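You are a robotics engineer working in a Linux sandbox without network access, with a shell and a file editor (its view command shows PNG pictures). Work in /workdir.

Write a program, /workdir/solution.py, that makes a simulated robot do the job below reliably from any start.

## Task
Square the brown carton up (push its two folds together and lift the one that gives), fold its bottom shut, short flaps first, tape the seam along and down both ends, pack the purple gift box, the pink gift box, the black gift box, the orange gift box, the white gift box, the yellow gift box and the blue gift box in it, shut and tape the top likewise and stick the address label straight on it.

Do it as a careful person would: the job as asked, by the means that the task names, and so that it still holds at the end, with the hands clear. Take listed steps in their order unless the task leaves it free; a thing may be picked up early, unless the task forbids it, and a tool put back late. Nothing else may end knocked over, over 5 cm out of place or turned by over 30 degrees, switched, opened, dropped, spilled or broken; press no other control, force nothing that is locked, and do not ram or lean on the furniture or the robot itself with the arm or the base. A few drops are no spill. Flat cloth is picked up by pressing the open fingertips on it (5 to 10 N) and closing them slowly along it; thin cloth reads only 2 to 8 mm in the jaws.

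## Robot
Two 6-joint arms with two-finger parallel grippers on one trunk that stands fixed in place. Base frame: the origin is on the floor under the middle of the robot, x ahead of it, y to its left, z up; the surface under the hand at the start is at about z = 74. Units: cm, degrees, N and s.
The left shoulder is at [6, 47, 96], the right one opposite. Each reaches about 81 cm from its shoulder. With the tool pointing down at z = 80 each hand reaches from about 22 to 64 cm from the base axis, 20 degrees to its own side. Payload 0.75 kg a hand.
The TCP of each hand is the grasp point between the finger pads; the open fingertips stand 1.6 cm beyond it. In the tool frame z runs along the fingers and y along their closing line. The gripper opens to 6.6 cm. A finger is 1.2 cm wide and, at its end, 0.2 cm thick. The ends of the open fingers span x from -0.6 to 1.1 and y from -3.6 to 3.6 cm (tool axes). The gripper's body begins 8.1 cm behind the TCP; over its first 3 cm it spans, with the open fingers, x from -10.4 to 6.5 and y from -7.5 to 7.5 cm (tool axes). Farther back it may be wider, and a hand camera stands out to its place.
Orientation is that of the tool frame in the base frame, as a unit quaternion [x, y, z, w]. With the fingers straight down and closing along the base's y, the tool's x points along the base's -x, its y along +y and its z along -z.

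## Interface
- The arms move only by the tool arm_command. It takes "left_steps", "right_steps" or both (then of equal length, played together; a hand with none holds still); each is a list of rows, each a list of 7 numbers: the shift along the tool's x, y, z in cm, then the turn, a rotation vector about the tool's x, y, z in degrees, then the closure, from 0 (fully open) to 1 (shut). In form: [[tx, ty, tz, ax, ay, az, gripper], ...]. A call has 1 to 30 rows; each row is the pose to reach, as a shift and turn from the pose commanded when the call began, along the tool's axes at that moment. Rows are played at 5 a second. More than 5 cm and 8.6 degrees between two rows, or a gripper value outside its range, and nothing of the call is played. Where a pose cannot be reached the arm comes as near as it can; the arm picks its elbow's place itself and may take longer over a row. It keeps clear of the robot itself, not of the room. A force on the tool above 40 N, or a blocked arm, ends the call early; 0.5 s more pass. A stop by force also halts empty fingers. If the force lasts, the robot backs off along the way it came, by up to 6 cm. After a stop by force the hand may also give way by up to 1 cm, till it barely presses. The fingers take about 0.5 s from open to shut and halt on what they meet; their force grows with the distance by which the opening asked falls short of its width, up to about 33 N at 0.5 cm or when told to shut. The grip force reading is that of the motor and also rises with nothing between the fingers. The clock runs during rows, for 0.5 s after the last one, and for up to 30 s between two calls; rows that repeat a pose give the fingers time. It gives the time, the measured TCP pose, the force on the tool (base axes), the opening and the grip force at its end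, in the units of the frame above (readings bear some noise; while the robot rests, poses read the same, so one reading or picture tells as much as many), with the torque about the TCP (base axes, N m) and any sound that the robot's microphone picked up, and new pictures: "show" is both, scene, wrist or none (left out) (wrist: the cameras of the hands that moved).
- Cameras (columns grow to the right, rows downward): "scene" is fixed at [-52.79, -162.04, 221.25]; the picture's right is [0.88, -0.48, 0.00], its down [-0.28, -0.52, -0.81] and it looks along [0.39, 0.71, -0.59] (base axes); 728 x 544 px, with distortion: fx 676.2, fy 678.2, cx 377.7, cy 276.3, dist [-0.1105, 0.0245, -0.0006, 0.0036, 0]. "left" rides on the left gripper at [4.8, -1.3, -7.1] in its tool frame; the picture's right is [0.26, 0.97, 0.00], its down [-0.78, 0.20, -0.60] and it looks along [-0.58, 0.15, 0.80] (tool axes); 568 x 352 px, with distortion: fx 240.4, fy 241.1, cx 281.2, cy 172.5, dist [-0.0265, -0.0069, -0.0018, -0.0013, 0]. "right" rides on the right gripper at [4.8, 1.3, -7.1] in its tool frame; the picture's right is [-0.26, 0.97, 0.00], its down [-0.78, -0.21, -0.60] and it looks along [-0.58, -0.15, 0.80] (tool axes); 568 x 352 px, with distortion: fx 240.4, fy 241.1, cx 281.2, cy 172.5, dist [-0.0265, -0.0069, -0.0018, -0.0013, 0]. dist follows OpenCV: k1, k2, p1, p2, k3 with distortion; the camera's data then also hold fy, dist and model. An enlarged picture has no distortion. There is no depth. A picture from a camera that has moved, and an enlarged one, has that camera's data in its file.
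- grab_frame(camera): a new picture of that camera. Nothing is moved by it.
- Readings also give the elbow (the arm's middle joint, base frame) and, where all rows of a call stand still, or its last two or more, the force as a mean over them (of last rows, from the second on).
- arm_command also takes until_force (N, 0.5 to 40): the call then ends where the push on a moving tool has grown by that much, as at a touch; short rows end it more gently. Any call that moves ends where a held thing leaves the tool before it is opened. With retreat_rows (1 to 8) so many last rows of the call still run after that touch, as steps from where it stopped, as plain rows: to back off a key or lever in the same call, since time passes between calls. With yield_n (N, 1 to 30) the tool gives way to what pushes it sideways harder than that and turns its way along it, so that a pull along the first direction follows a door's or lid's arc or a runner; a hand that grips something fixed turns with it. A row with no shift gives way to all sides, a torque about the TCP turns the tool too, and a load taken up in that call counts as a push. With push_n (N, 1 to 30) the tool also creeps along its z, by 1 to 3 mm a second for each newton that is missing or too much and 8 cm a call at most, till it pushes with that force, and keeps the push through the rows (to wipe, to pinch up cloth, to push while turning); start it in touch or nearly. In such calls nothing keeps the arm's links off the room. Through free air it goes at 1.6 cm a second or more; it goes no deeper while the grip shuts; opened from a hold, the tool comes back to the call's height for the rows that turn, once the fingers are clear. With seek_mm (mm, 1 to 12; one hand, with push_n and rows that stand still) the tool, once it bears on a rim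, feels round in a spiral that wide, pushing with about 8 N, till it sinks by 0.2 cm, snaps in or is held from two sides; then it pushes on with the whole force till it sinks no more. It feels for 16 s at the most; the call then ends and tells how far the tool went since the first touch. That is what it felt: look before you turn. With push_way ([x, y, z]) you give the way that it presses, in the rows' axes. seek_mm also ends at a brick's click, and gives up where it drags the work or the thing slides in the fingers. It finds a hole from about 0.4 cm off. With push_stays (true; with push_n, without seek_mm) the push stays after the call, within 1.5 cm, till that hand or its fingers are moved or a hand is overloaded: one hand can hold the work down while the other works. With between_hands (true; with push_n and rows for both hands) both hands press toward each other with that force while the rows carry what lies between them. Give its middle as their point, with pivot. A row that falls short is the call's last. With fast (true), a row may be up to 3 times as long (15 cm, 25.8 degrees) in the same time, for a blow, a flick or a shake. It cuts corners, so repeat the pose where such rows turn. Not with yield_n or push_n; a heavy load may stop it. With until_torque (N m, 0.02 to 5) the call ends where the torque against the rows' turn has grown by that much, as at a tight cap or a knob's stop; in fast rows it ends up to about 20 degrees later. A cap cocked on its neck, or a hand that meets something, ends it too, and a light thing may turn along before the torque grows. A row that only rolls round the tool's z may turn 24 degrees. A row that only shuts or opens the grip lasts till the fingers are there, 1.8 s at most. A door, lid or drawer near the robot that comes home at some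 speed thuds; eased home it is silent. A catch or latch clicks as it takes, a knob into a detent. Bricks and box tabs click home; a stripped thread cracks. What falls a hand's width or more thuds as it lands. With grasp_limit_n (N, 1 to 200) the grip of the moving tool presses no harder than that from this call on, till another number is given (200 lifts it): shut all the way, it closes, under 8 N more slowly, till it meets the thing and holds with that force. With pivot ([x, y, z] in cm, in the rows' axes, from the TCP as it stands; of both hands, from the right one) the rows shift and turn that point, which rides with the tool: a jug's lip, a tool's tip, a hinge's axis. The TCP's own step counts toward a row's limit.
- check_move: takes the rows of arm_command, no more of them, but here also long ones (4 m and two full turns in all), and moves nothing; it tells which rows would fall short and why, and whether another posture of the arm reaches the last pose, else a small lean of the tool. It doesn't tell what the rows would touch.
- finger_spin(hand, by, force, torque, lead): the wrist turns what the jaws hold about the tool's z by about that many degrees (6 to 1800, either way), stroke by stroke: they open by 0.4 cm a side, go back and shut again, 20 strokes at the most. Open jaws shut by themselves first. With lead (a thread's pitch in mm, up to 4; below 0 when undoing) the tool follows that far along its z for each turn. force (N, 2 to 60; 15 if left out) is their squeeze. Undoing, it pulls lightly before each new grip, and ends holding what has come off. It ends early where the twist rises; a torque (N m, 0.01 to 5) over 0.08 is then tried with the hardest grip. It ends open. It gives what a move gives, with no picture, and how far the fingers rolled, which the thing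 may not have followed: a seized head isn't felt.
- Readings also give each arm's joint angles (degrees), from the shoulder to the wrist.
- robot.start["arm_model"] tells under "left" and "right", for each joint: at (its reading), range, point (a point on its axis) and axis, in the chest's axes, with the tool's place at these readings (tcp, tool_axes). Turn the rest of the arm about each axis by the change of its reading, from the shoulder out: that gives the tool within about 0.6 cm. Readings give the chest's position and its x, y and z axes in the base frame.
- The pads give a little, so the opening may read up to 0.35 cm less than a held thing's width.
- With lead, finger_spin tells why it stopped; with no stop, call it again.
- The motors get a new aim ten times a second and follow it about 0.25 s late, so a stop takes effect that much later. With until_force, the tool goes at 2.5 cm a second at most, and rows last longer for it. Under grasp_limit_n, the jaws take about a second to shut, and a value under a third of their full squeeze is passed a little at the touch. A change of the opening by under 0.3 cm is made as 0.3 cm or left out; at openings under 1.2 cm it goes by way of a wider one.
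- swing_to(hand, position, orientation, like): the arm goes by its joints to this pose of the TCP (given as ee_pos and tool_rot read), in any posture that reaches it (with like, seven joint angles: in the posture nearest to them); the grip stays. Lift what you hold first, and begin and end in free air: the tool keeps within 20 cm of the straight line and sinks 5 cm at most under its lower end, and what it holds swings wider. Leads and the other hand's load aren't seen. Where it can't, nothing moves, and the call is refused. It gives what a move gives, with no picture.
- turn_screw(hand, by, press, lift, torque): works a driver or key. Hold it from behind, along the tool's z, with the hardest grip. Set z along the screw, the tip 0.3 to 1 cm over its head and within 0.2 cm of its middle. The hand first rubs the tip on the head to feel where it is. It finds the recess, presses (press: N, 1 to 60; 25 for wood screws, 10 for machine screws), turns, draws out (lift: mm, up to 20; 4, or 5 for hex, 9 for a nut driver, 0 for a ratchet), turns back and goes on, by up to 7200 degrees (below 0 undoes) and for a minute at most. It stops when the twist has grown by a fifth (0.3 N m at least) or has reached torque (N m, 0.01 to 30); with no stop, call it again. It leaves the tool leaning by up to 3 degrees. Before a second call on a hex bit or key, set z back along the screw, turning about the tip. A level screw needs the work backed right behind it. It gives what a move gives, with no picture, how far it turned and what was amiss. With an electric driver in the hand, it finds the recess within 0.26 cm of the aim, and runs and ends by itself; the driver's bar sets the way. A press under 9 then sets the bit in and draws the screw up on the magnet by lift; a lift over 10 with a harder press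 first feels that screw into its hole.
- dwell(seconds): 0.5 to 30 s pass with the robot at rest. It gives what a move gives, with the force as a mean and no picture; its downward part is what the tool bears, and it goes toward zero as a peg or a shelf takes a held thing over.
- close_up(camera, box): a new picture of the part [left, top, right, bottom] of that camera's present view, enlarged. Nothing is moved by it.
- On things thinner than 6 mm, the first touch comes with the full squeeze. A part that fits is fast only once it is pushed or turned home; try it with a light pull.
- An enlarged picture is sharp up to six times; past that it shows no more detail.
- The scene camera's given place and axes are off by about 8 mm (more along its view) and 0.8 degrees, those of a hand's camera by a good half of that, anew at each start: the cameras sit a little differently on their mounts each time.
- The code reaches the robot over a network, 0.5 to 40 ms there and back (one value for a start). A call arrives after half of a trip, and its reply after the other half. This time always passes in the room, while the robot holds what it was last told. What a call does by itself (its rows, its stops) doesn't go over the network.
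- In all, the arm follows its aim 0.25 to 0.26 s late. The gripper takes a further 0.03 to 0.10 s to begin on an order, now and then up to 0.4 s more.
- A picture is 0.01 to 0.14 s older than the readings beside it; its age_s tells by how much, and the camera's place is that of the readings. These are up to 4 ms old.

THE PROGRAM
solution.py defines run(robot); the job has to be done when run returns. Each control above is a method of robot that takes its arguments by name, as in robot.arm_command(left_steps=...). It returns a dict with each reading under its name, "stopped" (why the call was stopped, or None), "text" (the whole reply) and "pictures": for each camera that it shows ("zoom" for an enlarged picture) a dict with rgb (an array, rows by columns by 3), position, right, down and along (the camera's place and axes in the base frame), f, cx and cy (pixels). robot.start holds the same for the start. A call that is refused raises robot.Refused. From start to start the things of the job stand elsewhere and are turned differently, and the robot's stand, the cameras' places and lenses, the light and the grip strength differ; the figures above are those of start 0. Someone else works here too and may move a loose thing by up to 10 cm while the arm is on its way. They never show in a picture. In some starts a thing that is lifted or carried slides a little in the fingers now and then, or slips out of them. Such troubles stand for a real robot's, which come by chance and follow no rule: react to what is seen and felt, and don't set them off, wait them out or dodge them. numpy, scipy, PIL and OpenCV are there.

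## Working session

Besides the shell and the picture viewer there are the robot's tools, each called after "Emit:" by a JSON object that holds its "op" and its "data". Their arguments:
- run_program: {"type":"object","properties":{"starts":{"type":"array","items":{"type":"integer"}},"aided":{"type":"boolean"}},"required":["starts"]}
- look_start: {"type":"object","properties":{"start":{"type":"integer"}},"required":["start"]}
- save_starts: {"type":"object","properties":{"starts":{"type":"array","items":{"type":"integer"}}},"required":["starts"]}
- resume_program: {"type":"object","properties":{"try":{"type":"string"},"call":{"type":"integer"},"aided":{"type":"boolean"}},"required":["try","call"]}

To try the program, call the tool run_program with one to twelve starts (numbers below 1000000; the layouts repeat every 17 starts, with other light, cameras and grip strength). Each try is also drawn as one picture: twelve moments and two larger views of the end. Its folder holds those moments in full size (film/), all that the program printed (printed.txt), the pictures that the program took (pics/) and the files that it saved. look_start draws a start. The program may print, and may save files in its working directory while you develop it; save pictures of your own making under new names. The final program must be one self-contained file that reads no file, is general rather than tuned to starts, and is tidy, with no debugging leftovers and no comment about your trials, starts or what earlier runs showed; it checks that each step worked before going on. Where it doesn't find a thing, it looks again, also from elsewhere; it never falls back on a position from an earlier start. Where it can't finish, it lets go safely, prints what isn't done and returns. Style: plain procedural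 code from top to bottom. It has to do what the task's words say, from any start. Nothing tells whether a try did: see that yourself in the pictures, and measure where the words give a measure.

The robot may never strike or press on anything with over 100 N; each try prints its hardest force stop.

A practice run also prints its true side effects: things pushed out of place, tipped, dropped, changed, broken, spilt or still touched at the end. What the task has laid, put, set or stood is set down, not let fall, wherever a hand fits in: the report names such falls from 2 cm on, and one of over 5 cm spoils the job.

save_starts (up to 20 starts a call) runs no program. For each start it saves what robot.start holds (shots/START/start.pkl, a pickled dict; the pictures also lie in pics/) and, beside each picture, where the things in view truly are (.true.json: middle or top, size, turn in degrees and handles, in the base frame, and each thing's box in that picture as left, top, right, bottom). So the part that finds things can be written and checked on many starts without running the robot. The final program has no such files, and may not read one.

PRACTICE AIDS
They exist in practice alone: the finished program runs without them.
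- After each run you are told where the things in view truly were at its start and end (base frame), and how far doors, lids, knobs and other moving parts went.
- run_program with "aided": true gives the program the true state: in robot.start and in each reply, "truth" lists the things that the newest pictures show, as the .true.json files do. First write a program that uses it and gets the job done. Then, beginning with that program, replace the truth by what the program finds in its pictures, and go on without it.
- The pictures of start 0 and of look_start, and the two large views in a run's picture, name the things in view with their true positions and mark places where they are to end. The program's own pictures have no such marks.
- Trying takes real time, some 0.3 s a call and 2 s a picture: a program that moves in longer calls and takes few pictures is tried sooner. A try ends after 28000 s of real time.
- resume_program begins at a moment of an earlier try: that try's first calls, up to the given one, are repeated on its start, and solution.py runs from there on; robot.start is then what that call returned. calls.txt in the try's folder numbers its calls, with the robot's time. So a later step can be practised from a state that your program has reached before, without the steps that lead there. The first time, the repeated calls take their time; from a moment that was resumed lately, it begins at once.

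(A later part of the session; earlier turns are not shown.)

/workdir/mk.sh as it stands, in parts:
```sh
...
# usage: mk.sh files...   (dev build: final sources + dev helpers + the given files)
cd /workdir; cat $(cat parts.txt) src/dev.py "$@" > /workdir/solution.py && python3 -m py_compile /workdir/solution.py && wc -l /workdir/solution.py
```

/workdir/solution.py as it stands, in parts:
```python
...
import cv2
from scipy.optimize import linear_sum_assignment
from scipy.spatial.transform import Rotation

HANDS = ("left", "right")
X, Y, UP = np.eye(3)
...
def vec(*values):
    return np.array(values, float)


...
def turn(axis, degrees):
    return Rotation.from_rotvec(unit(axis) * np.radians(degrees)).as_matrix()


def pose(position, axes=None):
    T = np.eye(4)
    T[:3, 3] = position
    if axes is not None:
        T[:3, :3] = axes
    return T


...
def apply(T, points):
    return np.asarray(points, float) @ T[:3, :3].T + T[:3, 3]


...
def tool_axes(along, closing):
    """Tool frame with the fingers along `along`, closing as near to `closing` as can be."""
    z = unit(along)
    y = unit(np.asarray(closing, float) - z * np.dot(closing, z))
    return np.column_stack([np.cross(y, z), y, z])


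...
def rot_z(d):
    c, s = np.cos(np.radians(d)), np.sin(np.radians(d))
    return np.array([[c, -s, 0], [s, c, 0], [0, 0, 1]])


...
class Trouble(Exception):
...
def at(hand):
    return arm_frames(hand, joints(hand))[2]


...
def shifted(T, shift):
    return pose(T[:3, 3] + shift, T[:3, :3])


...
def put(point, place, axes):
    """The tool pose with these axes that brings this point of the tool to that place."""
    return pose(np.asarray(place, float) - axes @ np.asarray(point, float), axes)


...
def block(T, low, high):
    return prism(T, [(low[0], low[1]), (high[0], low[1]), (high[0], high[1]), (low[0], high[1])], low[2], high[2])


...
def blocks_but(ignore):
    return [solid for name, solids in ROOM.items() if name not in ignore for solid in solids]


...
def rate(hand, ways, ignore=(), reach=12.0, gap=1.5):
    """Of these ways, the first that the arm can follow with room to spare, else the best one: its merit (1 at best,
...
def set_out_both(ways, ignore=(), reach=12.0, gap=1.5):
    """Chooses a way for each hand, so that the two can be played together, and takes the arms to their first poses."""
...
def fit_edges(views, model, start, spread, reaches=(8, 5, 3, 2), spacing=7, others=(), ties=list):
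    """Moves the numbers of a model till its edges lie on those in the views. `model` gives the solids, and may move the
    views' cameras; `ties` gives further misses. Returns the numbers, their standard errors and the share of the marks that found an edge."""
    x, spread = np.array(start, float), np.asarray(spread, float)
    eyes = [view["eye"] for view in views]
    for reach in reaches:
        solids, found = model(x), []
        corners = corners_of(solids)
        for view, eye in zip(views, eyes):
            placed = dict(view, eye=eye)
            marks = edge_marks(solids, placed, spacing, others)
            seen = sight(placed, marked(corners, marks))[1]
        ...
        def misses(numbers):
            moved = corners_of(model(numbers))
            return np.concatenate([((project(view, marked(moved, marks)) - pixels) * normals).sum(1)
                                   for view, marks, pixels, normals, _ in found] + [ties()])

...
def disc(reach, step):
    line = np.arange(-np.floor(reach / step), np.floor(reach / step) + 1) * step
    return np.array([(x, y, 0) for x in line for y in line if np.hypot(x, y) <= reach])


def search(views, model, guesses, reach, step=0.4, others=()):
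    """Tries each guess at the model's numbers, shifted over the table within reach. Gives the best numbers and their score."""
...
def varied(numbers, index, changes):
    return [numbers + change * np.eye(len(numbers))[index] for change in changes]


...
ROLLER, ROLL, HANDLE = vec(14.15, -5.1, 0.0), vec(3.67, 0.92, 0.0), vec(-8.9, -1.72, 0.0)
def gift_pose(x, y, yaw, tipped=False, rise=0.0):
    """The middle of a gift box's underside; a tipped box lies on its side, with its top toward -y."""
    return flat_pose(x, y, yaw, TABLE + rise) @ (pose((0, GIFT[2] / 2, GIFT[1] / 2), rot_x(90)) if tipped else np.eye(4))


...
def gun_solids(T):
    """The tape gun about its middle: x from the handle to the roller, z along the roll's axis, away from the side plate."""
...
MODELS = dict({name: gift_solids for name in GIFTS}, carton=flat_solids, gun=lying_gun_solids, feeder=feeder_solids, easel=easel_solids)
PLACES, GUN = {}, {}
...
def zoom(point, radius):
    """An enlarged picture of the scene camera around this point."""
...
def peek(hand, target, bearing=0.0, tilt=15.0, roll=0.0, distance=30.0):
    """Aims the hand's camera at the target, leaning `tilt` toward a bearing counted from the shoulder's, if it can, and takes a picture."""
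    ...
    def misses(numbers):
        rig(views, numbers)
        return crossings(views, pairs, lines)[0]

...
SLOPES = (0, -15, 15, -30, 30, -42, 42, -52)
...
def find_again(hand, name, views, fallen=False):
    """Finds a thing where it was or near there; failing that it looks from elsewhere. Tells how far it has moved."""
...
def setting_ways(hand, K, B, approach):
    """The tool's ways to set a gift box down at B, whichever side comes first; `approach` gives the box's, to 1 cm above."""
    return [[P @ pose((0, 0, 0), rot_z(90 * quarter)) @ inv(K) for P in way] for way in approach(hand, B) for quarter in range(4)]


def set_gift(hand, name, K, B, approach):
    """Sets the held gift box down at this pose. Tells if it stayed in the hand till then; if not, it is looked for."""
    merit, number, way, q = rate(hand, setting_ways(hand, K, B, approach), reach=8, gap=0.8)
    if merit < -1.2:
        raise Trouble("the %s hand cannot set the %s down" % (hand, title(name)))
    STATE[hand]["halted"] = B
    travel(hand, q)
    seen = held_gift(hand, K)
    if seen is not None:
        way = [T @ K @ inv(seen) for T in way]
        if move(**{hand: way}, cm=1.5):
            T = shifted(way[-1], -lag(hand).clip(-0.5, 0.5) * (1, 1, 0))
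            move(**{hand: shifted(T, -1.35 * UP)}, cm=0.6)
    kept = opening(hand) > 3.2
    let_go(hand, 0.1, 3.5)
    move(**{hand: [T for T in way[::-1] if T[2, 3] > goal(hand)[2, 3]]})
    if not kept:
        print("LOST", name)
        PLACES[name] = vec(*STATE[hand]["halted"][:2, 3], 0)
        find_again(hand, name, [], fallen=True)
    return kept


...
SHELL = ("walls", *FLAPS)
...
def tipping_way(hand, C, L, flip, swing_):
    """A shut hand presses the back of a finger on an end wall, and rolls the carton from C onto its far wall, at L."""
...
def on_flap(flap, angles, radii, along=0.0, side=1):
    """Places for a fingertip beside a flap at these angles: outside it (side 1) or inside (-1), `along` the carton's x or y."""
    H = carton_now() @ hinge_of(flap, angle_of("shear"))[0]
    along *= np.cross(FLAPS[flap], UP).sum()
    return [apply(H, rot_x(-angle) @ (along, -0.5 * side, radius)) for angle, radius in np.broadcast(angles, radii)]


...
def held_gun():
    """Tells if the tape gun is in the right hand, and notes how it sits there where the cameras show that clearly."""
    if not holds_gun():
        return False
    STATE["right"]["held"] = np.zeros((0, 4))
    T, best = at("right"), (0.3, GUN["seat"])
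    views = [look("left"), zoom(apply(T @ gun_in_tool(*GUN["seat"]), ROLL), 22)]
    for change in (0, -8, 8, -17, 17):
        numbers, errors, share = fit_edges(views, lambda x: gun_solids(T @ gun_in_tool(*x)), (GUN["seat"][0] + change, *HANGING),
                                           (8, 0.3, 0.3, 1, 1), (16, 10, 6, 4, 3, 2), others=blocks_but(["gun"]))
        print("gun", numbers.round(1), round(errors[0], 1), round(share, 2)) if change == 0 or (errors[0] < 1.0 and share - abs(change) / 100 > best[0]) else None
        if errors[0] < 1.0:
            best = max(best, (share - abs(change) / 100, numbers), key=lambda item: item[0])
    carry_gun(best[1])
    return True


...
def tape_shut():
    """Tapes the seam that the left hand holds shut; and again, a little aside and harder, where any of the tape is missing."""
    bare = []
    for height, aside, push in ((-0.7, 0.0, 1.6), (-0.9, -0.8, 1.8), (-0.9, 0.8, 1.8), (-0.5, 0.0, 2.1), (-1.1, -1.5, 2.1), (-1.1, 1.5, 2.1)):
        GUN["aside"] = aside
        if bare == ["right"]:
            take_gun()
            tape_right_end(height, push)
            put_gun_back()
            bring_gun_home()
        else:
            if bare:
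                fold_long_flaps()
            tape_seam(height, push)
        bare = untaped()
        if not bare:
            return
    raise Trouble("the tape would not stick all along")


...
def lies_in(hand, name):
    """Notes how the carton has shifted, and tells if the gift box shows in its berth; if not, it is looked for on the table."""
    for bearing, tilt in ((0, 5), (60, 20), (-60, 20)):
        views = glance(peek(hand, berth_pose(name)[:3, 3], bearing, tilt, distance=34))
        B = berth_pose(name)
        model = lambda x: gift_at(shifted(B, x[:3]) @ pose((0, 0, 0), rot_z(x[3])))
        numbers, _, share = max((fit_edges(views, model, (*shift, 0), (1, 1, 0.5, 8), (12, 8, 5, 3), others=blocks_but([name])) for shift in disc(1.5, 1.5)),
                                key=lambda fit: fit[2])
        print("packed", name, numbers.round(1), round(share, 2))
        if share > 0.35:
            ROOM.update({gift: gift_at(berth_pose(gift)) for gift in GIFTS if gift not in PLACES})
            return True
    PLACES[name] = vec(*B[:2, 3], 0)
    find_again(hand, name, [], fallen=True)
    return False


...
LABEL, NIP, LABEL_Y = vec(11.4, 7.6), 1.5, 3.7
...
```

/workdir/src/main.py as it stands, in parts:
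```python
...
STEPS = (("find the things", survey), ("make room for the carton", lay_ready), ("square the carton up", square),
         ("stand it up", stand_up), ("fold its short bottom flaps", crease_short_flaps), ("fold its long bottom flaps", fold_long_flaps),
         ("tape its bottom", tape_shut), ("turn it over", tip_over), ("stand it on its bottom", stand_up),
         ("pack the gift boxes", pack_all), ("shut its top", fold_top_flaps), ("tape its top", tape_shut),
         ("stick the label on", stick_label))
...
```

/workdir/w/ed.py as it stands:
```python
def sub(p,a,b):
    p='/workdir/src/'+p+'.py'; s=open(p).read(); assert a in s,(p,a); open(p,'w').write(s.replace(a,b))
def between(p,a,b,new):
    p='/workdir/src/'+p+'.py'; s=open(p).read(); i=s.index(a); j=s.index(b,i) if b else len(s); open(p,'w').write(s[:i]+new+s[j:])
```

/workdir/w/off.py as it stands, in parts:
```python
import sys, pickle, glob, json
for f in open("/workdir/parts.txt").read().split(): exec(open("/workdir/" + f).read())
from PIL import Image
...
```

View /workdir/w/m.png

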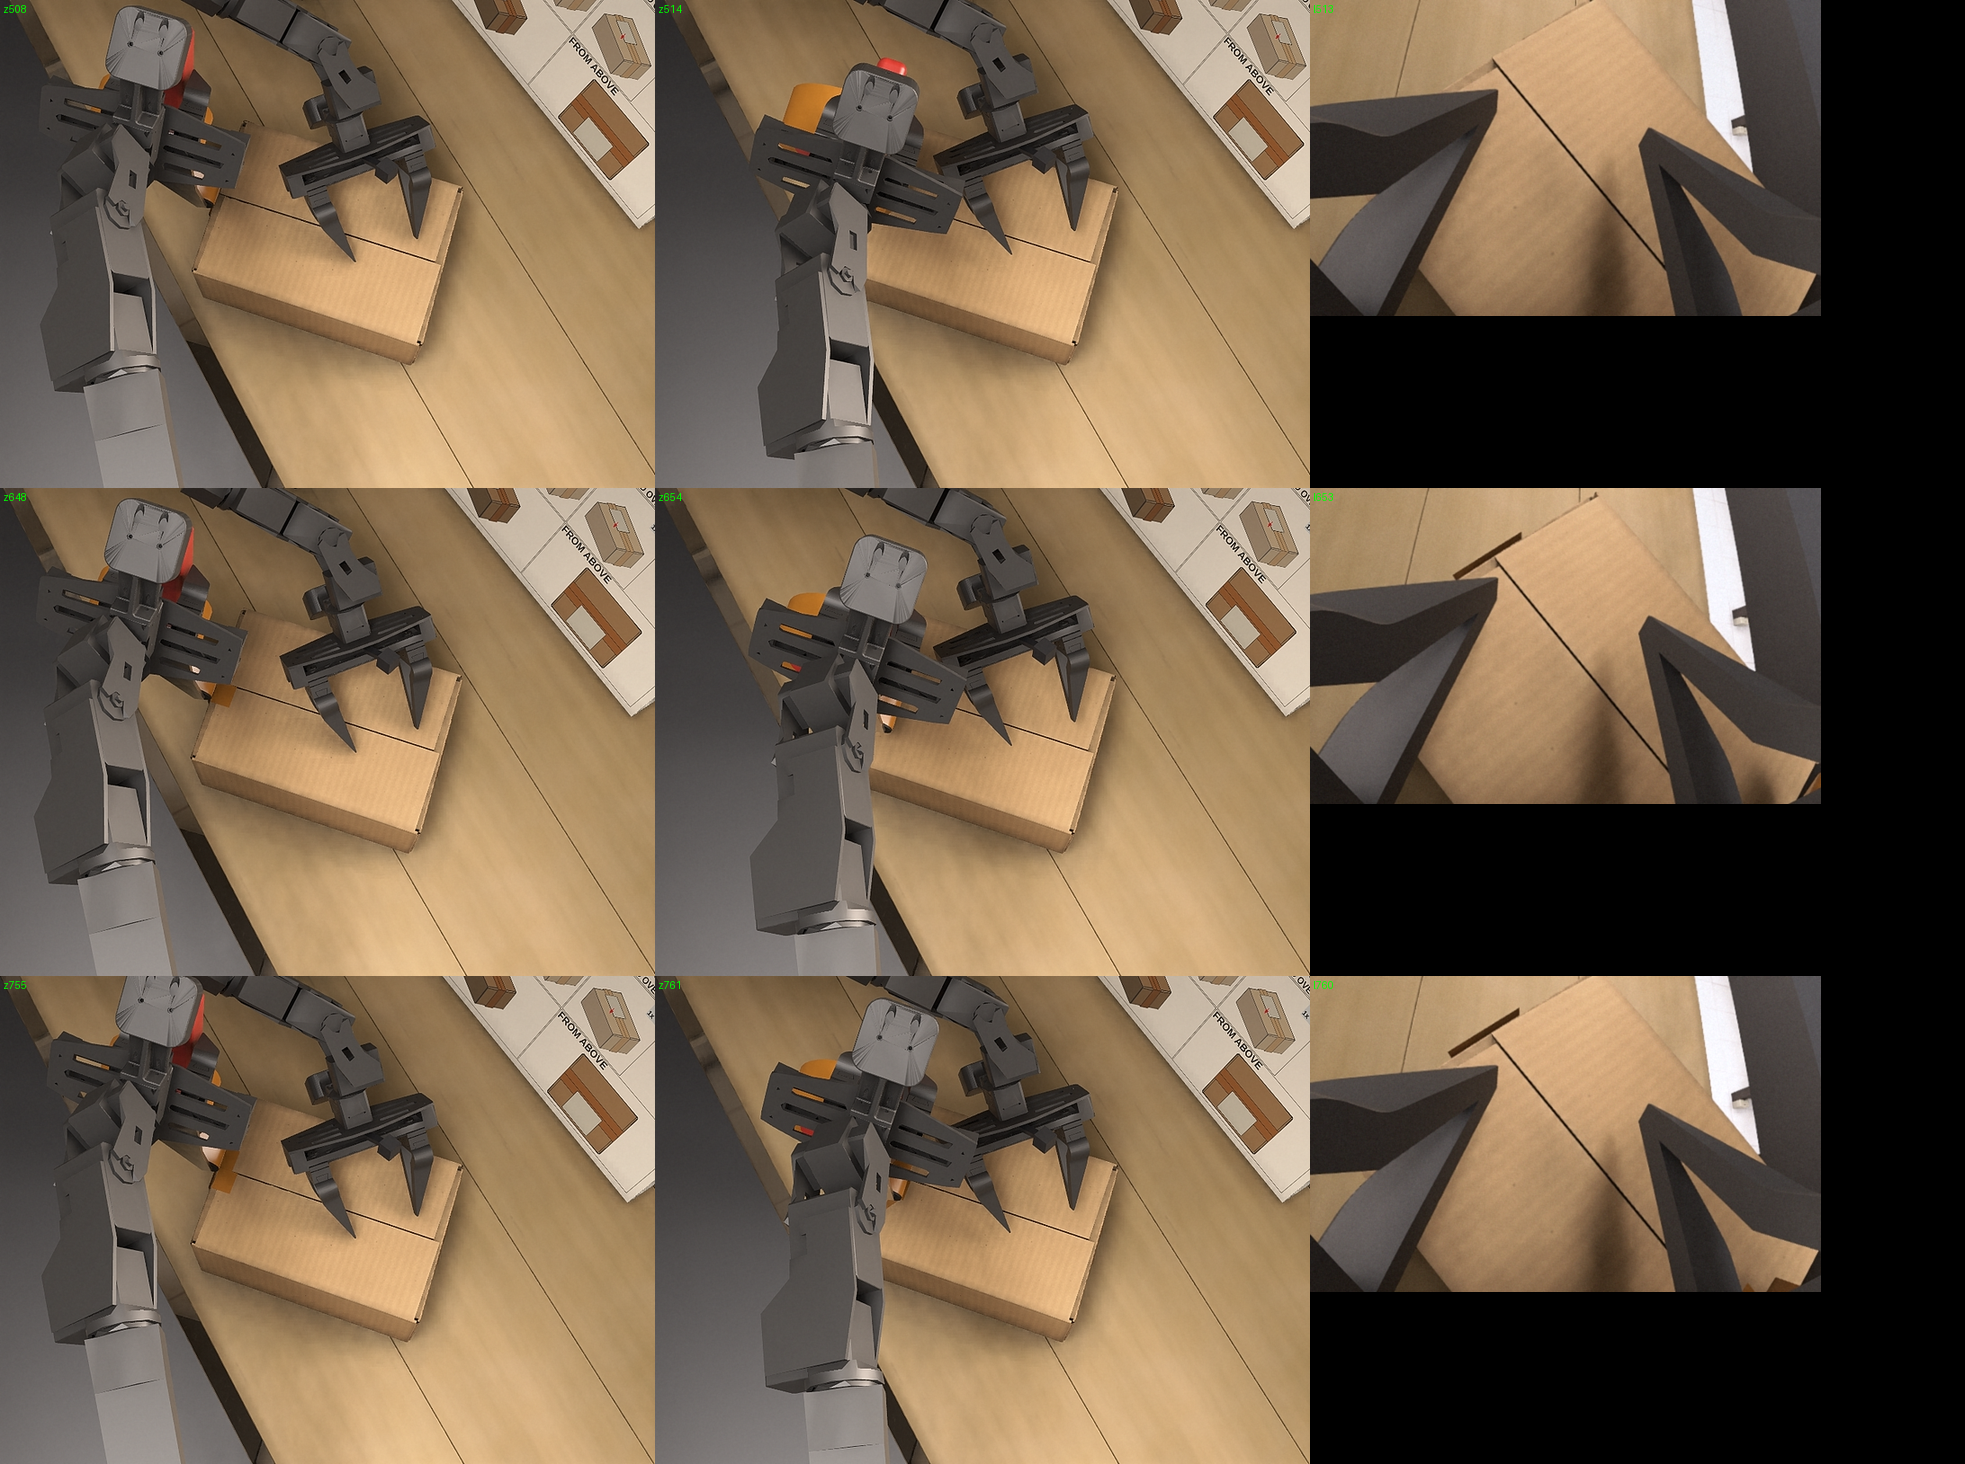

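```bash
cd /workdir && cat > w/seats.py <<'EOF'
import sys,glob,re,numpy as np
for run in sys.argv[1:]:
  for d in sorted(glob.glob('/workdir/runs/%s_*'%run)):
    L=[re.sub(r'\s+',' ',l.replace('[ ','[')).strip() for l in open(d+'/printed.txt') if l.strip()]
    for i,l in enumerate(L):
        if l.startswith('press -9.6 -4.9'):
            j=i
            while L[j].startswith('press'): j+=1
            after=[]
            while L[j].startswith('gun'): after.append(L[j]); j+=1
            k=j
            while k<len(L) and not L[k].startswith(('slope','press','tape')): k+=1
            nxt=[]
            if k<len(L) and L[k].startswith('slope'):
                k+=1
                while L[k].startswith('gun'): nxt.append(L[k]); k+=1
            f=lambda s:'%s(%s/%s)'%(s.split('[')[1].split()[0],*s.split(']')[1].split())
            gl=[np.array([float(x) for x in s.split('[')[1].split()[:2]]) for s in L[j:k] if s.startswith('glance')]
            print(d[-12:],'before',f(L[i-1]).ljust(16),'after',' '.join(map(f,after)).ljust(36),'next',' '.join(map(f,nxt[-1:])).ljust(16),'moved',' '.join('%.1f'%np.linalg.norm(b-a) for a,b in zip(gl,gl[1:])))
EOF
python3 w/seats.py 135 138 140 141 145 146
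```

```text
135_start300 before 144.6(0.4/0.8)   after 143.4(0.4/0.71)                      next 143.6(0.3/0.66)  moved 0.1 0.1
135_start300 before 146.(0.4/0.72)   after 148.(0.5/0.54)                       next 145.5(0.4/0.75)  moved 0.1 0.2
135_start301 before 142.2(0.3/0.76)  after 143.(0.6/0.72)                       next 145.6(0.3/0.55)  moved 0.1 0.3
135_start301 before 146.1(0.3/0.7)   after 150.7(2.2/0.78)                      next 148.2(0.3/0.65)  moved 0.0 0.2
135_start302 before 144.9(0.2/0.76)  after 144.(0.2/0.67)                       next 144.8(0.2/0.7)   moved 0.1 0.1
135_start302 before 142.3(0.2/0.69)  after 141.3(0.2/0.68)                      next 142.4(0.2/0.68)  moved 0.1 0.1
135_start303 before 139.4(0.3/0.66)  after 138.1(0.3/0.69)                      next 136.7(0.3/0.61)  moved 0.1 0.0
135_start303 before 139.9(0.2/0.69)  after 139.2(0.3/0.69)                      next 138.9(0.3/0.57)  moved 0.1 0.1
135_start304 before 144.2(0.3/0.77)  after 143.1(0.3/0.66)                      next 143.2(0.3/0.7)   moved 0.1 0.1
135_start304 before 144.3(0.3/0.68)  after 144.2(0.3/0.7)                       next 144.1(0.3/0.74)  moved 0.1 0.1
135_start305 before 143.8(0.3/0.85)  after 146.4(2.8/0.71)                      next 142.6(0.3/0.69)  moved 0.0 0.1
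135_start305 before 142.3(0.7/0.89)  after 143.4(1.2/0.57)                      next 142.6(0.3/0.67)  moved 0.1 0.1
135_start306 before 144.1(0.4/0.77)  after 141.5(1.8/0.47)                      next 142.9(0.2/0.63)  moved 0.2 0.2
135_start306 before 144.3(0.7/1.0)   after 140.5(1.2/0.5)                       next 144.3(0.2/0.54)  moved 0.0 0.1
135_start307 before 138.6(0.4/0.86)  after 137.9(1.2/0.8)                       next 138.4(0.2/0.59)  moved 0.2 0.1
135_start307 before 138.9(0.9/0.58)  after 135.1(1.5/0.88)                      next                  moved 0.1
135_start307 before 135.5(1.0/0.88)  after 137.2(1.3/1.0)                       next 138.(0.3/0.58)   moved 0.1 0.3
135_start308 before 142.2(0.9/0.64)  after 141.3(0.6/0.68)                      next 141.1(0.3/0.65)  moved 0.1 0.2
135_start308 before 144.5(1.0/0.54)  after 144.7(0.5/0.66)                      next 145.3(0.2/0.63)  moved 0.0 0.0
135_start309 before 142.4(0.8/0.54)  after 141.8(0.7/0.68)                      next 142.(0.3/0.62)   moved 0.2 0.3
135_start309 before 140.6(0.7/0.61)  after 139.5(0.5/0.72)                      next 140.(0.2/0.62)   moved 0.1 0.2
138_start310 before 140.6(0.2/0.74)  after 138.9(0.2/0.7)                       next 139.3(0.2/0.75)  moved 0.1 0.2
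138_start310 before 139.9(0.2/0.74)  after 138.9(0.2/0.73)                      next 139.7(0.2/0.67)  moved 0.1 0.0
138_start311 before 133.3(0.8/0.5)   after 133.2(0.7/0.58)                      next 133.6(0.3/0.58)  moved 0.0 0.1
138_start311 before 135.(0.4/0.81)   after 136.(0.5/0.66)                       next 137.(0.4/0.61)   moved 0.0 0.1
138_start313 before 138.4(0.3/0.63)  after 138.8(0.3/0.77)                      next 137.9(0.3/0.6)   moved 0.0 0.1
138_start313 before 133.2(0.3/0.71)  after 133.2(0.3/0.72)                      next 133.7(0.3/0.76)  moved 0.1 0.0
138_start314 before 140.2(0.3/0.69)  after 138.4(0.3/0.7)                       next 139.6(0.3/0.66)  moved 0.1 0.1
138_start314 before 140.5(0.3/0.71)  after 140.3(0.3/0.68)                      next 141.7(0.3/0.62)  moved 0.1 0.2
138_start315 before 136.8(0.4/0.68)  after 137.6(0.4/0.65)                      next 137.7(0.3/0.79)  moved 0.0 0.0
138_start315 before 138.9(0.3/0.72)  after 140.8(0.3/0.68)                      next 140.9(0.3/0.78)  moved 0.1 0.1
138_start316 before 143.6(0.2/0.69)  after 142.8(0.2/0.64)                      next 142.8(0.2/0.61)  moved 0.0 0.3
138_start316 before 143.2(0.2/0.7)   after 142.8(0.2/0.61)                      next 144.2(0.3/0.63)  moved 0.1 0.1
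138_start317 before 138.8(0.2/0.77)  after 137.4(0.2/0.72)                      next 137.4(0.2/0.73)  moved 0.0 0.1
138_start317 before 136.2(0.2/0.72)  after 135.8(0.2/0.69)                      next 136.3(0.2/0.7)   moved 0.1 0.1
138_start318 before 148.7(0.2/0.75)  after 147.8(0.2/0.77)                      next 147.5(0.3/0.68)  moved 0.1 0.0
138_start318 before 148.9(0.2/0.74)  after 148.8(0.2/0.78)                      next 150.7(0.2/0.7)   moved 0.1 0.1
138_start319 before 132.4(0.3/0.8)   after 132.1(0.2/0.87)                      next 132.9(0.2/0.76)  moved 0.1 0.1
138_start319 before 137.9(0.4/0.75)  after 138.7(0.2/0.83)                      next 139.6(0.3/0.65)  moved 0.1 0.2
140_start312 before 141.8(0.9/0.6)   after 143.1(0.6/0.63)                      next 142.7(0.5/0.64)  moved 0.1 0.1
140_start312 before 132.(0.4/0.75)   after 132.(0.4/0.67)                       next 132.4(0.4/0.62)  moved 0.1 0.1
140_start319 before 138.5(0.3/0.76)  after 139.(0.2/0.85)                       next                  moved 0.2
140_start319 before 132.3(0.3/0.72)  after 131.7(0.2/0.88)                      next 132.5(0.2/0.77)  moved 0.2 0.1
140_start319 before 134.8(0.3/0.73)  after 134.4(0.2/0.8)                       next                  moved 0.1
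140_start319 before 131.1(0.4/0.75)  after 130.9(0.2/0.8)                       next                  moved 0.1
140_start319 before 134.4(0.4/0.75)  after 133.3(0.2/0.81)                      next                  moved 0.0
140_start319 before 132.7(0.4/0.7)   after 132.(0.2/0.8)                        next 132.8(0.2/0.69)  moved 0.1
140_start320 before 140.4(0.2/0.75)  after 139.1(0.2/0.78)                      next 140.(0.2/0.74)   moved 0.1 0.0
140_start320 before 142.2(0.2/0.75)  after 141.5(0.2/0.77)                      next 141.8(0.2/0.66)  moved 0.0 0.1
140_start321 before 142.9(0.2/0.68)  after 141.5(0.2/0.62)                      next 141.5(0.2/0.66)  moved 0.1 0.1
140_start321 before 140.2(0.2/0.7)   after 139.3(0.3/0.54)                      next 139.4(0.2/0.63)  moved 0.0 0.1
140_start322 before 141.6(1.4/0.67)  after 141.8(0.4/0.64)                      next 142.2(0.2/0.64)  moved 0.4 0.2
140_start322 before 144.5(1.1/0.88)  after 144.4(0.5/0.62)                      next 144.2(0.2/0.65)  moved 0.1 0.1
140_start323 before 138.4(0.8/0.7)   after 137.8(0.7/0.62)                      next 136.9(0.3/0.67)  moved 0.2 0.3
140_start323 before 142.2(0.5/0.65)  after 141.6(0.7/0.6)                       next 142.2(0.3/0.77)  moved 0.1 0.2
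140_start324 before 141.8(0.3/0.72)  after 140.3(0.3/0.73)                      next 140.8(0.2/0.7)   moved 0.1 0.1
140_start324 before 138.3(0.3/0.73)  after 137.8(0.3/0.74)                      next 139.4(0.3/0.64)  moved 0.1 0.2
140_start325 before 132.2(0.7/0.6)   after 128.4(0.3/0.72)                      next 129.6(0.3/0.65)  moved 0.1 0.1
140_start325 before 138.6(0.6/0.72)  after 138.8(0.5/0.72)                      next 140.5(0.2/0.64)  moved 0.1 0.3
140_start326 before 139.1(0.2/0.77)  after 138.2(0.3/0.69)                      next 138.4(0.2/0.67)  moved 0.0 0.1
140_start326 before 140.9(0.2/0.68)  after 140.4(0.2/0.68)                      next 141.6(0.3/0.64)  moved 0.0 0.1
140_start327 before 134.3(0.3/0.64)  after 133.7(0.3/0.7)                       next 133.4(0.2/0.68)  moved 0.0 0.2
140_start327 before 135.5(0.2/0.71)  after 135.7(0.2/0.69)                      next 136.3(0.2/0.61)  moved 0.0 0.2
141_start330 before 141.8(0.2/0.74)  after 141.1(0.3/0.73)                      next 140.8(0.3/0.67)  moved 0.0 0.2
141_start330 before 138.3(0.2/0.74)  after 137.9(0.2/0.68)                      next 138.7(0.3/0.65)  moved 0.1 0.1
141_start331 before 144.5(0.2/0.61)  after 144.7(0.4/0.51)                      next 144.7(0.2/0.65)  moved 0.1 0.3
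141_start331 before 142.3(0.3/0.58)  after 142.(0.4/0.4)                        next 141.8(0.2/0.62)  moved 0.1 0.2
141_start332 before 139.3(0.2/0.72)  after 137.9(0.3/0.69)                      next 136.8(0.3/0.43)  moved 0.0 0.1
141_start332 before 143.4(0.2/0.73)  after 143.1(0.2/0.67)                      next 143.4(0.2/0.63)  moved 0.1 0.2
141_start333 before 134.8(0.9/0.78)  after 135.2(0.7/0.69)                      next 136.2(0.3/0.6)   moved 0.0 0.1
141_start333 before 135.2(0.6/0.56)  after 135.1(0.7/0.76)                      next 137.1(0.3/0.74)  moved 0.0 0.1
141_start334 before 145.2(0.2/0.67)  after 146.(0.8/0.35)                       next 144.8(0.2/0.64)  moved 0.1 0.1
141_start335 before 147.5(0.3/0.74)  after 147.1(0.3/0.73)                      next 146.6(0.3/0.76)  moved 0.1 0.2
141_start335 before 149.(0.4/0.68)   after 149.8(0.3/0.66)                      next 150.4(0.3/0.76)  moved 0.1 0.1
141_start336 before 145.9(0.3/0.71)  after 145.9(0.4/0.65)                      next 145.1(0.3/0.69)  moved 0.2 0.1
141_start336 before 142.8(0.3/0.68)  after 142.3(0.3/0.69)                      next 142.5(0.3/0.61)  moved 0.0 0.1
141_start337 before 143.8(0.2/0.69)  after 142.6(0.3/0.64)                      next 142.9(0.3/0.64)  moved 0.1 0.1
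141_start337 before 142.7(0.2/0.7)   after 142.4(0.2/0.69)                      next 143.9(0.3/0.69)  moved 0.1 0.1
141_start338 before 143.1(0.4/0.67)  after 141.7(0.4/0.65)                      next 142.2(0.4/0.7)   moved 0.1 0.1
141_start338 before 140.4(0.3/0.67)  after 139.9(0.3/0.71)                      next 140.8(0.3/0.76)  moved 0.1 0.1
141_start339 before 145.8(1.1/0.73)  after 145.7(1.0/0.96)                      next 145.2(0.2/0.65)  moved 0.1 0.1
141_start339 before 145.9(2.7/0.86)  after 145.(1.0/0.93)                       next 144.5(0.2/0.68)  moved 0.1 0.0
145_start334 before 143.8(0.3/0.57)  after 144.2(0.9/0.44) 142.2(0.9/0.53) 146.8(0.4/0.56) next 144.3(0.2/0.67)  moved 3.3 0.0
146_start334 before 145.4(0.3/0.53)  after 145.1(0.5/0.34) 151.1(0.4/0.47)      next 144.2(0.2/0.74)  moved 0.1 0.0
146_start334 before 144.3(0.2/0.65)  after 143.(0.6/0.37)                       next 146.(0.1/0.69)   moved 0.1 0.2
146_start334 before 144.6(0.3/0.54)  after 143.5(0.9/0.47)                      next 145.8(0.2/0.68)  moved 0.1 0.1
```

```bash
cd /workdir && python3 - <<'EOF'
import sys; sys.path.insert(0,'/workdir/w')
from ed import *
sub('tape','T, best = at("right"), (0.3, GUN["seat"])','T, best = at("right"), (0.42, GUN["seat"])')
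sub('tape','((-0.7, 0.0, 1.6), (-0.9, -0.8, 1.8), (-0.9, 0.8, 1.8), (-0.5, 0.0, 2.1), (-1.1, -1.5, 2.1), (-1.1, 1.5, 2.1))','((-0.7, 0.0, 1.6), (-0.9, -0.6, 1.8), (-0.9, 0.6, 1.8), (-0.5, 0.0, 2.1), (-1.1, -1.3, 2.1), (-1.1, 1.3, 2.1))')
EOF
cat > src/head.py <<'EOF'
"""Sets up a flat carton, tapes its bottom, packs seven gift boxes, tapes its top and sticks the address label on.

The things are found by fitting models of their edges to the pictures, which also calibrates the arms and the cameras.
Each step is checked by sight or touch, and repeated if it did not work. Units are cm, degrees and N, in the base frame.
The job itself is listed in STEPS, at the end of the file.
"""
EOF
cat > w/fin.py <<'EOF'
import re, ast, builtins
parts = open('/workdir/parts.txt').read().split()
text = open('/workdir/src/head.py').read()
for p in parts:
    s = open('/workdir/' + p).read()
    if not p.endswith('main.py'):
        s = ''.join(l for l in s.splitlines(True) if not l.lstrip().startswith('print('))
    text += s
for a, b in [('''        numbers, _, share = max((fit_edges(views, model, (*shift, 0), (1, 1, 0.5, 8), (12, 8, 5, 3), others=blocks_but([name])) for shift in disc(1.5, 1.5)),
                                key=lambda fit: fit[2])
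''', '''        share = max(fit_edges(views, model, (*shift, 0), (1, 1, 0.5, 8), (12, 8, 5, 3), others=blocks_but([name]))[2] for shift in disc(1.5, 1.5))
''')]:
    assert a in text, a
    text = text.replace(a, b)
open('/workdir/solution.py', 'w').write(text)
tree = ast.parse(text)
loads = [n.id for n in ast.walk(tree) if isinstance(n, ast.Name) and isinstance(n.ctx, ast.Load)]
top = [n.name for n in tree.body if isinstance(n, (ast.FunctionDef, ast.ClassDef))]
top += [t.id for n in tree.body if isinstance(n, ast.Assign) for t in ast.walk(n) if isinstance(t, ast.Name) and isinstance(t.ctx, ast.Store)]
print('unused top:', [n for n in top if n not in loads and n != 'run'], 'twice:', {n for n in top if top.count(n) > 1})
known = set(top) | set(dir(builtins)) | {'np', 'cv2', 'Rotation', 'linear_sum_assignment'}
for f in tree.body:
    if isinstance(f, ast.FunctionDef):
        st = {n.id for n in ast.walk(f) if isinstance(n, ast.Name) and isinstance(n.ctx, ast.Store)}
        args = {a.arg for n in ast.walk(f) if isinstance(n, ast.arguments) for a in n.args + n.kwonlyargs + [x for x in (n.vararg, n.kwarg) if x]}
        inner = {n.name for n in ast.walk(f) if isinstance(n, (ast.FunctionDef, ast.ExceptHandler))}
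        ld = {n.id for n in ast.walk(f) if isinstance(n, ast.Name) and isinstance(n.ctx, ast.Load)}
        un = (st | args) - ld - {'_', 'attempt'}
        if un: print('unused in', f.name, un)
        if ld - st - args - inner - known: print('UNKNOWN in', f.name, ld - st - args - inner - known)
print(len(text.splitlines()), 'lines; longest', max(map(len, text.splitlines())), '; over 150:', sum(len(l) > 150 for l in text.splitlines()))
EOF
python3 w/fin.py; grep -n "print(\|open(\|pickle\|truth" solution.py; grep -n "#" solution.py | grep -v -- "-----"; awk 'length>150{print FILENAME":"FNR": "length}' solution.py; grep -n "^import\|^from" solution.py
```

```text
unused top: [] twice: set()
unused in ways_down {'hand'}
unused in set_gift {'number'}
2610 lines; longest 166 ; over 150: 11
2597:                print("While clearing the %s hand: %s" % (hand, trouble))
2608:            print("Stopped: %s. Not done: %s." % (trouble, "; ".join(words for words, _ in STEPS[done:])))
1461:# Its frame: x along the seam, toward the right arm; z toward the flaps that are being worked on.
1970:# Pressing on the top or on the right end, the arm gives way toward the far side, so it aims beside the seam.
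2317:# Places in the carton, and the layer. They leave room for the right short flap to swing down.
2406:# Its frame: at the end that the feeder offers, with x along it.
solution.py:1064: 151
solution.py:1123: 152
solution.py:1310: 152
solution.py:1445: 157
solution.py:1537: 152
solution.py:1641: 165
solution.py:1813: 151
solution.py:2097: 151
solution.py:2349: 166
solution.py:2364: 165
solution.py:2455: 152
7:import numpy as np
8:import cv2
9:from scipy.optimize import linear_sum_assignment
10:from scipy.spatial.transform import Rotation
```

```bash
cd /workdir && awk 'length>140{print FNR": "$0}' solution.py
```

```text
713:     views' cameras; `ties` gives further misses. Returns the numbers, their standard errors and the share of the marks that found an edge."""
750:     return np.array([cv2.GaussianBlur(cv2.dilate((255 * c / (c + 0.15)).astype(np.uint8), kernel), (0, 0), 0.5 * slack + 0.3) for c in clear])
981:     marks = np.array([(a + (b - a) * (k + 0.5) / n, b - a) for a, b in rims for n in [int(np.ceil(np.linalg.norm(b - a) / 0.9))] for k in range(n)])
1064:         fits = [fit_edges(views, lambda x: MODELS[name](*x), rough, (1, 1, 5), reaches, others=others) for reaches in ((4, 3, 2), (14, 9, 6, 4, 3, 2))]
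1098:     """The two poses of the tape gun that suit its colours best, with their scores; the search begins from this lie and these places of the handle."""
1123:                 numbers, _, share = fit_edges(views, lambda x: gun_solids(G @ nudge(x)), np.zeros(6), (1, 1, 1, 15, 6, 6), (12, 7, 4, 2), others=others)
1196:     ROOM["unseen"] = [block(np.eye(4), (10, -90, 70), (90, 60, TABLE + 8)), block(pose((57, 0, TABLE), rot_y(26)), (0, -38, 0), (20, 28, 32))]
1310:         ways.append([shifted(T, UP - (6 + depth) * T[:3, 2]), shifted(T, 0.5 * UP - 2.5 * T[:3, 2]), T, last, shifted(last, 7 * UP - depth * T[:3, 2])])
1445:         places = [vec(*spot_[:2], bearing_of(spot_ - SHOULDER[hand]) + yaw, *tipped) for spot_ in free_spots(hand, name, busy)[:40] for yaw, *tipped in lies]
1446:         grips = [gift_pose(*place) @ gift_grip(slope if slope in SLOPES else min(SLOPES), quarter) for place in places for quarter in range(4)]
1537:         numbers = search(views, carton_solids, varied(numbers, index, np.arange(low, high + 1, 4) - numbers[index]), 1.0 * (index == 3), 0.5, others)[0]
1626:     places = [vec(*(now[:2] + shift[:2] + 8.5 * (heading(now[2]) - heading(yaw))[:2]), yaw) for shift in disc(7.5, 1.5) for yaw in (now[2], -82, -90)]
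1641:     busy = [block(G, (-22, -6.5, 0), (35, 6.5, 9)), block(W, (-14.5, -11, 0), (14.5, 11, 9)), block(W @ pose((0, 0, 0), rot_z(-40)), (-14.5, -11, 0), (14.5, 11, 9))]
1656:     find_again("left", "carton", [peek(hand, apply(F, (x, 0, 1)), tilt=10) for hand, x in zip(HANDS, (-8, 25))] + [zoom(apply(F, (8, 0, 0)), 24)])
1813:         left, right = set_out_both({hand: [tipping_way(hand, C, L, flip, swing_) for swing_ in (60, 50) for flip in (1, -1)] for hand in HANDS}, SHELL)
1877:              for place in on_flap(flap, angles, 6.0, -2.5)] for slope, slant in ((36, 0), (44, 0), (44, 15), (44, 30), (52, 30)) for flip in (1, -1)]
2085:         T = put((0.25, 0, 0.4), apply(G, HANDLE + x * X), tool_axes(turn(G[:3, 2], slope) @ tool_axes(G[:3, 2], -UP)[:, 1], flip * G[:3, 2]))
2097:         landing = np.array([(*(apply(G, point) + 8.3 * fall)[:2], TABLE + 3, radius) for point, radius in ((ROLL, 5.0), (HANDLE, 3.0), (ROLLER, 2.0))])
2286:     checks = dict(left=lambda: any(end_shows_tape(view, -1) for view in views), right=lambda: any(end_shows_tape(view, 1) for view in views),
2298:     for height, aside, push in ((-0.7, 0.0, 1.6), (-0.9, -0.6, 1.8), (-0.9, 0.6, 1.8), (-0.5, 0.0, 2.1), (-1.1, -1.3, 2.1), (-1.1, 1.3, 2.1)):
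2349:     return [[pose(place + 0.05 * tilt * UP, turn(axis, tilt) @ B[:3, :3]) for place, tilt in zip(places, (last + more, last + more / 3, last + more / 5, last, last))]
2364:     merits = [(min(rate(hand, grasp_ways(name, slope), [name], gap=0.8)[0], 0.5) + min(setting(slope), 0.3) - abs(slope) / 300, hand, slope) for slope in SLOPES[:5]]
2374:         share = max(fit_edges(views, model, (*shift, 0), (1, 1, 0.5, 8), (12, 8, 5, 3), others=blocks_but([name]))[2] for shift in disc(1.5, 1.5))
2455:     return [shifted(back, 5 * UP), back, L @ G] + [L @ pose((x, 0, z)) @ G for x, z in ((min(lie[0] - 6, -1), 1), (lie[0] - 10.5, 4), (lie[0] - 9, 12))]
2461:     places = [vec(LABEL[0] / 2 - NIP - reach * np.cos(angle), LABEL_Y, TOP + reach * np.sin(angle)) for angle in np.radians((42, 32, 24, 16, 9, 5))]
```

```bash
cd /workdir && cp -r src src_v146 && python3 - <<'EOF'
import sys; sys.path.insert(0,'/workdir/w')
from ed import *
def brk(f, line_start, at, indent):
    p='/workdir/src/%s.py'%f; L=open(p).read().split('\n')
    ks=[k for k,l in enumerate(L) if line_start in l and len(l)>140]
    assert len(ks)==1,(f,line_start,ks)
    l=L[ks[0]]; i=l.rindex(at)
    L[ks[0]]=l[:i].rstrip()+'\n'+' '*indent+l[i:]
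    open(p,'w').write('\n'.join(L))
sub('vision','''    """Moves the numbers of a model till its edges lie on those in the views. `model` gives the solids, and may move the
    views' cameras; `ties` gives further misses. Returns the numbers, their standard errors and the share of the marks that found an edge."""''',
'''    """Moves the numbers of a model till its edges lie on those in the views. `model` gives the solids, and may move the
    views' cameras; `ties` gives further misses. Returns the numbers, their standard errors and the share of the marks
    that found an edge."""''')
brk('vision','return np.array([cv2.GaussianBlur(cv2.dilate','for c in clear',21)
brk('survey','marks = np.array([(a + (b - a)','for a, b in rims',22)
brk('survey','fits = [fit_edges(views, lambda x: MODELS[name]','for reaches in',16)
brk('survey','"""The two poses of the tape gun','the search begins',4)
brk('survey','numbers, _, share = fit_edges(views, lambda x: gun_solids(G','(12, 7, 4, 2)',46)
brk('survey','ROOM["unseen"] = [','block(pose((57',22)
brk('gifts','ways.append([shifted(T, UP - (6 + depth)','T, last, shifted',21)
brk('gifts','places = [vec(*spot_[:2]','for spot_ in',18)
brk('gifts','grips = [gift_pose(*place)','for place in places',17)
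sub('carton','''        numbers = search(views, carton_solids, varied(numbers, index, np.arange(low, high + 1, 4) - numbers[index]), 1.0 * (index == 3), 0.5, others)[0]
''','''        guesses = varied(numbers, index, np.arange(low, high + 1, 4) - numbers[index])
        numbers = search(views, carton_solids, guesses, 1.0 * (name == "shear"), 0.5, others)[0]
''')
brk('setup','places = [vec(*(now[:2]','for shift in disc',14)
sub('setup','''    busy = [block(G, (-22, -6.5, 0), (35, 6.5, 9)), block(W, (-14.5, -11, 0), (14.5, 11, 9)), block(W @ pose((0, 0, 0), rot_z(-40)), (-14.5, -11, 0), (14.5, 11, 9))]
''','''    busy = [block(G, (-22, -6.5, 0), (35, 6.5, 9))]
    busy += [block(W @ pose((0, 0, 0), rot_z(yaw)), (-14.5, -11, 0), (14.5, 11, 9)) for yaw in (0, -40)]
''')
sub('setup','''    find_again("left", "carton", [peek(hand, apply(F, (x, 0, 1)), tilt=10) for hand, x in zip(HANDS, (-8, 25))] + [zoom(apply(F, (8, 0, 0)), 24)])
''','''    views = [peek(hand, apply(F, (x, 0, 1)), tilt=10) for hand, x in zip(HANDS, (-8, 25))]
    find_again("left", "carton", views + [zoom(apply(F, (8, 0, 0)), 24)])
''')
sub('setup','''        left, right = set_out_both({hand: [tipping_way(hand, C, L, flip, swing_) for swing_ in (60, 50) for flip in (1, -1)] for hand in HANDS}, SHELL)
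''','''        ways = {hand: [tipping_way(hand, C, L, flip, swing_) for swing_ in (60, 50) for flip in (1, -1)] for hand in HANDS}
        left, right = set_out_both(ways, SHELL)
''')
brk('flaps','for place in on_flap(flap, angles, 6.0, -2.5)]','for slope, slant in',12)
sub('tape','''        T = put((0.25, 0, 0.4), apply(G, HANDLE + x * X), tool_axes(turn(G[:3, 2], slope) @ tool_axes(G[:3, 2], -UP)[:, 1], flip * G[:3, 2]))
''','''        along = turn(G[:3, 2], slope) @ tool_axes(G[:3, 2], -UP)[:, 1]
        T = put((0.25, 0, 0.4), apply(G, HANDLE + x * X), tool_axes(along, flip * G[:3, 2]))
''')
brk('tape','landing = np.array([(*(apply(G, point)','for point, radius',28)
brk('tape','checks = dict(left=','right=lambda',18)
brk('tape','for height, aside, push in','(-0.5, 0.0, 2.1)',32)
brk('pack','return [[pose(place + 0.05','for place, tilt in',13)
brk('pack','merits = [(min(rate','for slope in SLOPES',14)
sub('pack','''        numbers, _, share = max((fit_edges(views, model, (*shift, 0), (1, 1, 0.5, 8), (12, 8, 5, 3), others=blocks_but([name])) for shift in disc(1.5, 1.5)),
                                key=lambda fit: fit[2])
        print("packed", name, numbers.round(1), round(share, 2))
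''','''        share = max(fit_edges(views, model, (*shift, 0), (1, 1, 0.5, 8), (12, 8, 5, 3), others=blocks_but([name]))[2]
                    for shift in disc(1.5, 1.5))
        print("packed", name, round(share, 2))
''')
sub('label','''    return [shifted(back, 5 * UP), back, L @ G] + [L @ pose((x, 0, z)) @ G for x, z in ((min(lie[0] - 6, -1), 1), (lie[0] - 10.5, 4), (lie[0] - 9, 12))]
''','''    pull = [L @ pose((x, 0, z)) @ G for x, z in ((min(lie[0] - 6, -1), 1), (lie[0] - 10.5, 4), (lie[0] - 9, 12))]
    return [shifted(back, 5 * UP), back, L @ G] + pull
''')
brk('label','places = [vec(LABEL[0] / 2 - NIP','for angle in',14)
sub('gifts','merit, number, way, q = rate(hand, setting_ways(hand, K, B, approach)','merit, _, way, q = rate(hand, setting_ways(hand, K, B, approach)')
s=open('/workdir/w/fin.py').read()
i=s.index("for a, b in [("); j=s.index("open('/workdir/solution.py', 'w')")
open('/workdir/w/fin.py','w').write(s[:i]+s[j:])
EOF
python3 w/fin.py; python3 -m py_compile solution.py && diff <(cd src_v146; cat *.py) <(cd src; cat *.py) | grep '^>' | cut -c1-145
```

```text
unused top: [] twice: set()
unused in ways_down {'hand'}
2635 lines; longest 140 ; over 150: 0
>         guesses = varied(numbers, index, np.arange(low, high + 1, 4) - numbers[index])
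>         numbers = search(views, carton_solids, guesses, 1.0 * (name == "shear"), 0.5, others)[0]
>              for place in on_flap(flap, angles, 6.0, -2.5)]
>             for slope, slant in ((36, 0), (44, 0), (44, 15), (44, 30), (52, 30)) for flip in (1, -1)]
>         ways.append([shifted(T, UP - (6 + depth) * T[:3, 2]), shifted(T, 0.5 * UP - 2.5 * T[:3, 2]),
>                      T, last, shifted(last, 7 * UP - depth * T[:3, 2])])
>     merit, _, way, q = rate(hand, setting_ways(hand, K, B, approach), reach=8, gap=0.8)
>         places = [vec(*spot_[:2], bearing_of(spot_ - SHOULDER[hand]) + yaw, *tipped)
>                   for spot_ in free_spots(hand, name, busy)[:40] for yaw, *tipped in lies]
>         grips = [gift_pose(*place) @ gift_grip(slope if slope in SLOPES else min(SLOPES), quarter)
>                  for place in places for quarter in range(4)]
>     pull = [L @ pose((x, 0, z)) @ G for x, z in ((min(lie[0] - 6, -1), 1), (lie[0] - 10.5, 4), (lie[0] - 9, 12))]
>     return [shifted(back, 5 * UP), back, L @ G] + pull
>     places = [vec(LABEL[0] / 2 - NIP - reach * np.cos(angle), LABEL_Y, TOP + reach * np.sin(angle))
>               for angle in np.radians((42, 32, 24, 16, 9, 5))]
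>     return [[pose(place + 0.05 * tilt * UP, turn(axis, tilt) @ B[:3, :3])
>              for place, tilt in zip(places, (last + more, last + more / 3, last + more / 5, last, last))]
>     merits = [(min(rate(hand, grasp_ways(name, slope), [name], gap=0.8)[0], 0.5) + min(setting(slope), 0.3) - abs(slope) / 300, hand, slope)
>               for slope in SLOPES[:5]]
>         share = max(fit_edges(views, model, (*shift, 0), (1, 1, 0.5, 8), (12, 8, 5, 3), others=blocks_but([name]))[2]
>                     for shift in disc(1.5, 1.5))
>         print("packed", name, round(share, 2))
>     places = [vec(*(now[:2] + shift[:2] + 8.5 * (heading(now[2]) - heading(yaw))[:2]), yaw)
>               for shift in disc(7.5, 1.5) for yaw in (now[2], -82, -90)]
>     busy = [block(G, (-22, -6.5, 0), (35, 6.5, 9))]
>     busy += [block(W @ pose((0, 0, 0), rot_z(yaw)), (-14.5, -11, 0), (14.5, 11, 9)) for yaw in (0, -40)]
>     views = [peek(hand, apply(F, (x, 0, 1)), tilt=10) for hand, x in zip(HANDS, (-8, 25))]
>     find_again("left", "carton", views + [zoom(apply(F, (8, 0, 0)), 24)])
>         ways = {hand: [tipping_way(hand, C, L, flip, swing_) for swing_ in (60, 50) for flip in (1, -1)] for hand in HANDS}
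>         left, right = set_out_both(ways, SHELL)
>     marks = np.array([(a + (b - a) * (k + 0.5) / n, b - a)
>                       for a, b in rims for n in [int(np.ceil(np.linalg.norm(b - a) / 0.9))] for k in range(n)])
>         fits = [fit_edges(views, lambda x: MODELS[name](*x), rough, (1, 1, 5), reaches, others=others)
>                 for reaches in ((4, 3, 2), (14, 9, 6, 4, 3, 2))]
>     """The two poses of the tape gun that suit its colours best, with their scores;
>     the search begins from this lie and these places of the handle."""
>                 numbers, _, share = fit_edges(views, lambda x: gun_solids(G @ nudge(x)), np.zeros(6), (1, 1, 1, 15, 6, 6),
>                                               (12, 7, 4, 2), others=others)
>     ROOM["unseen"] = [block(np.eye(4), (10, -90, 70), (90, 60, TABLE + 8)),
>                       block(pose((57, 0, TABLE), rot_y(26)), (0, -38, 0), (20, 28, 32))]
>         along = turn(G[:3, 2], slope) @ tool_axes(G[:3, 2], -UP)[:, 1]
>         T = put((0.25, 0, 0.4), apply(G, HANDLE + x * X), tool_axes(along, flip * G[:3, 2]))
>         landing = np.array([(*(apply(G, point) + 8.3 * fall)[:2], TABLE + 3, radius)
>                             for point, radius in ((ROLL, 5.0), (HANDLE, 3.0), (ROLLER, 2.0))])
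>     checks = dict(left=lambda: any(end_shows_tape(view, -1) for view in views),
>                   right=lambda: any(end_shows_tape(view, 1) for view in views),
>     for height, aside, push in ((-0.7, 0.0, 1.6), (-0.9, -0.6, 1.8), (-0.9, 0.6, 1.8),
>                                 (-0.5, 0.0, 2.1), (-1.1, -1.3, 2.1), (-1.1, 1.3, 2.1)):
>     views' cameras; `ties` gives further misses. Returns the numbers, their standard errors and the share of the marks
>     that found an edge."""
>     return np.array([cv2.GaussianBlur(cv2.dilate((255 * c / (c + 0.15)).astype(np.uint8), kernel), (0, 0), 0.5 * slack + 0.3)
>                      for c in clear])
```

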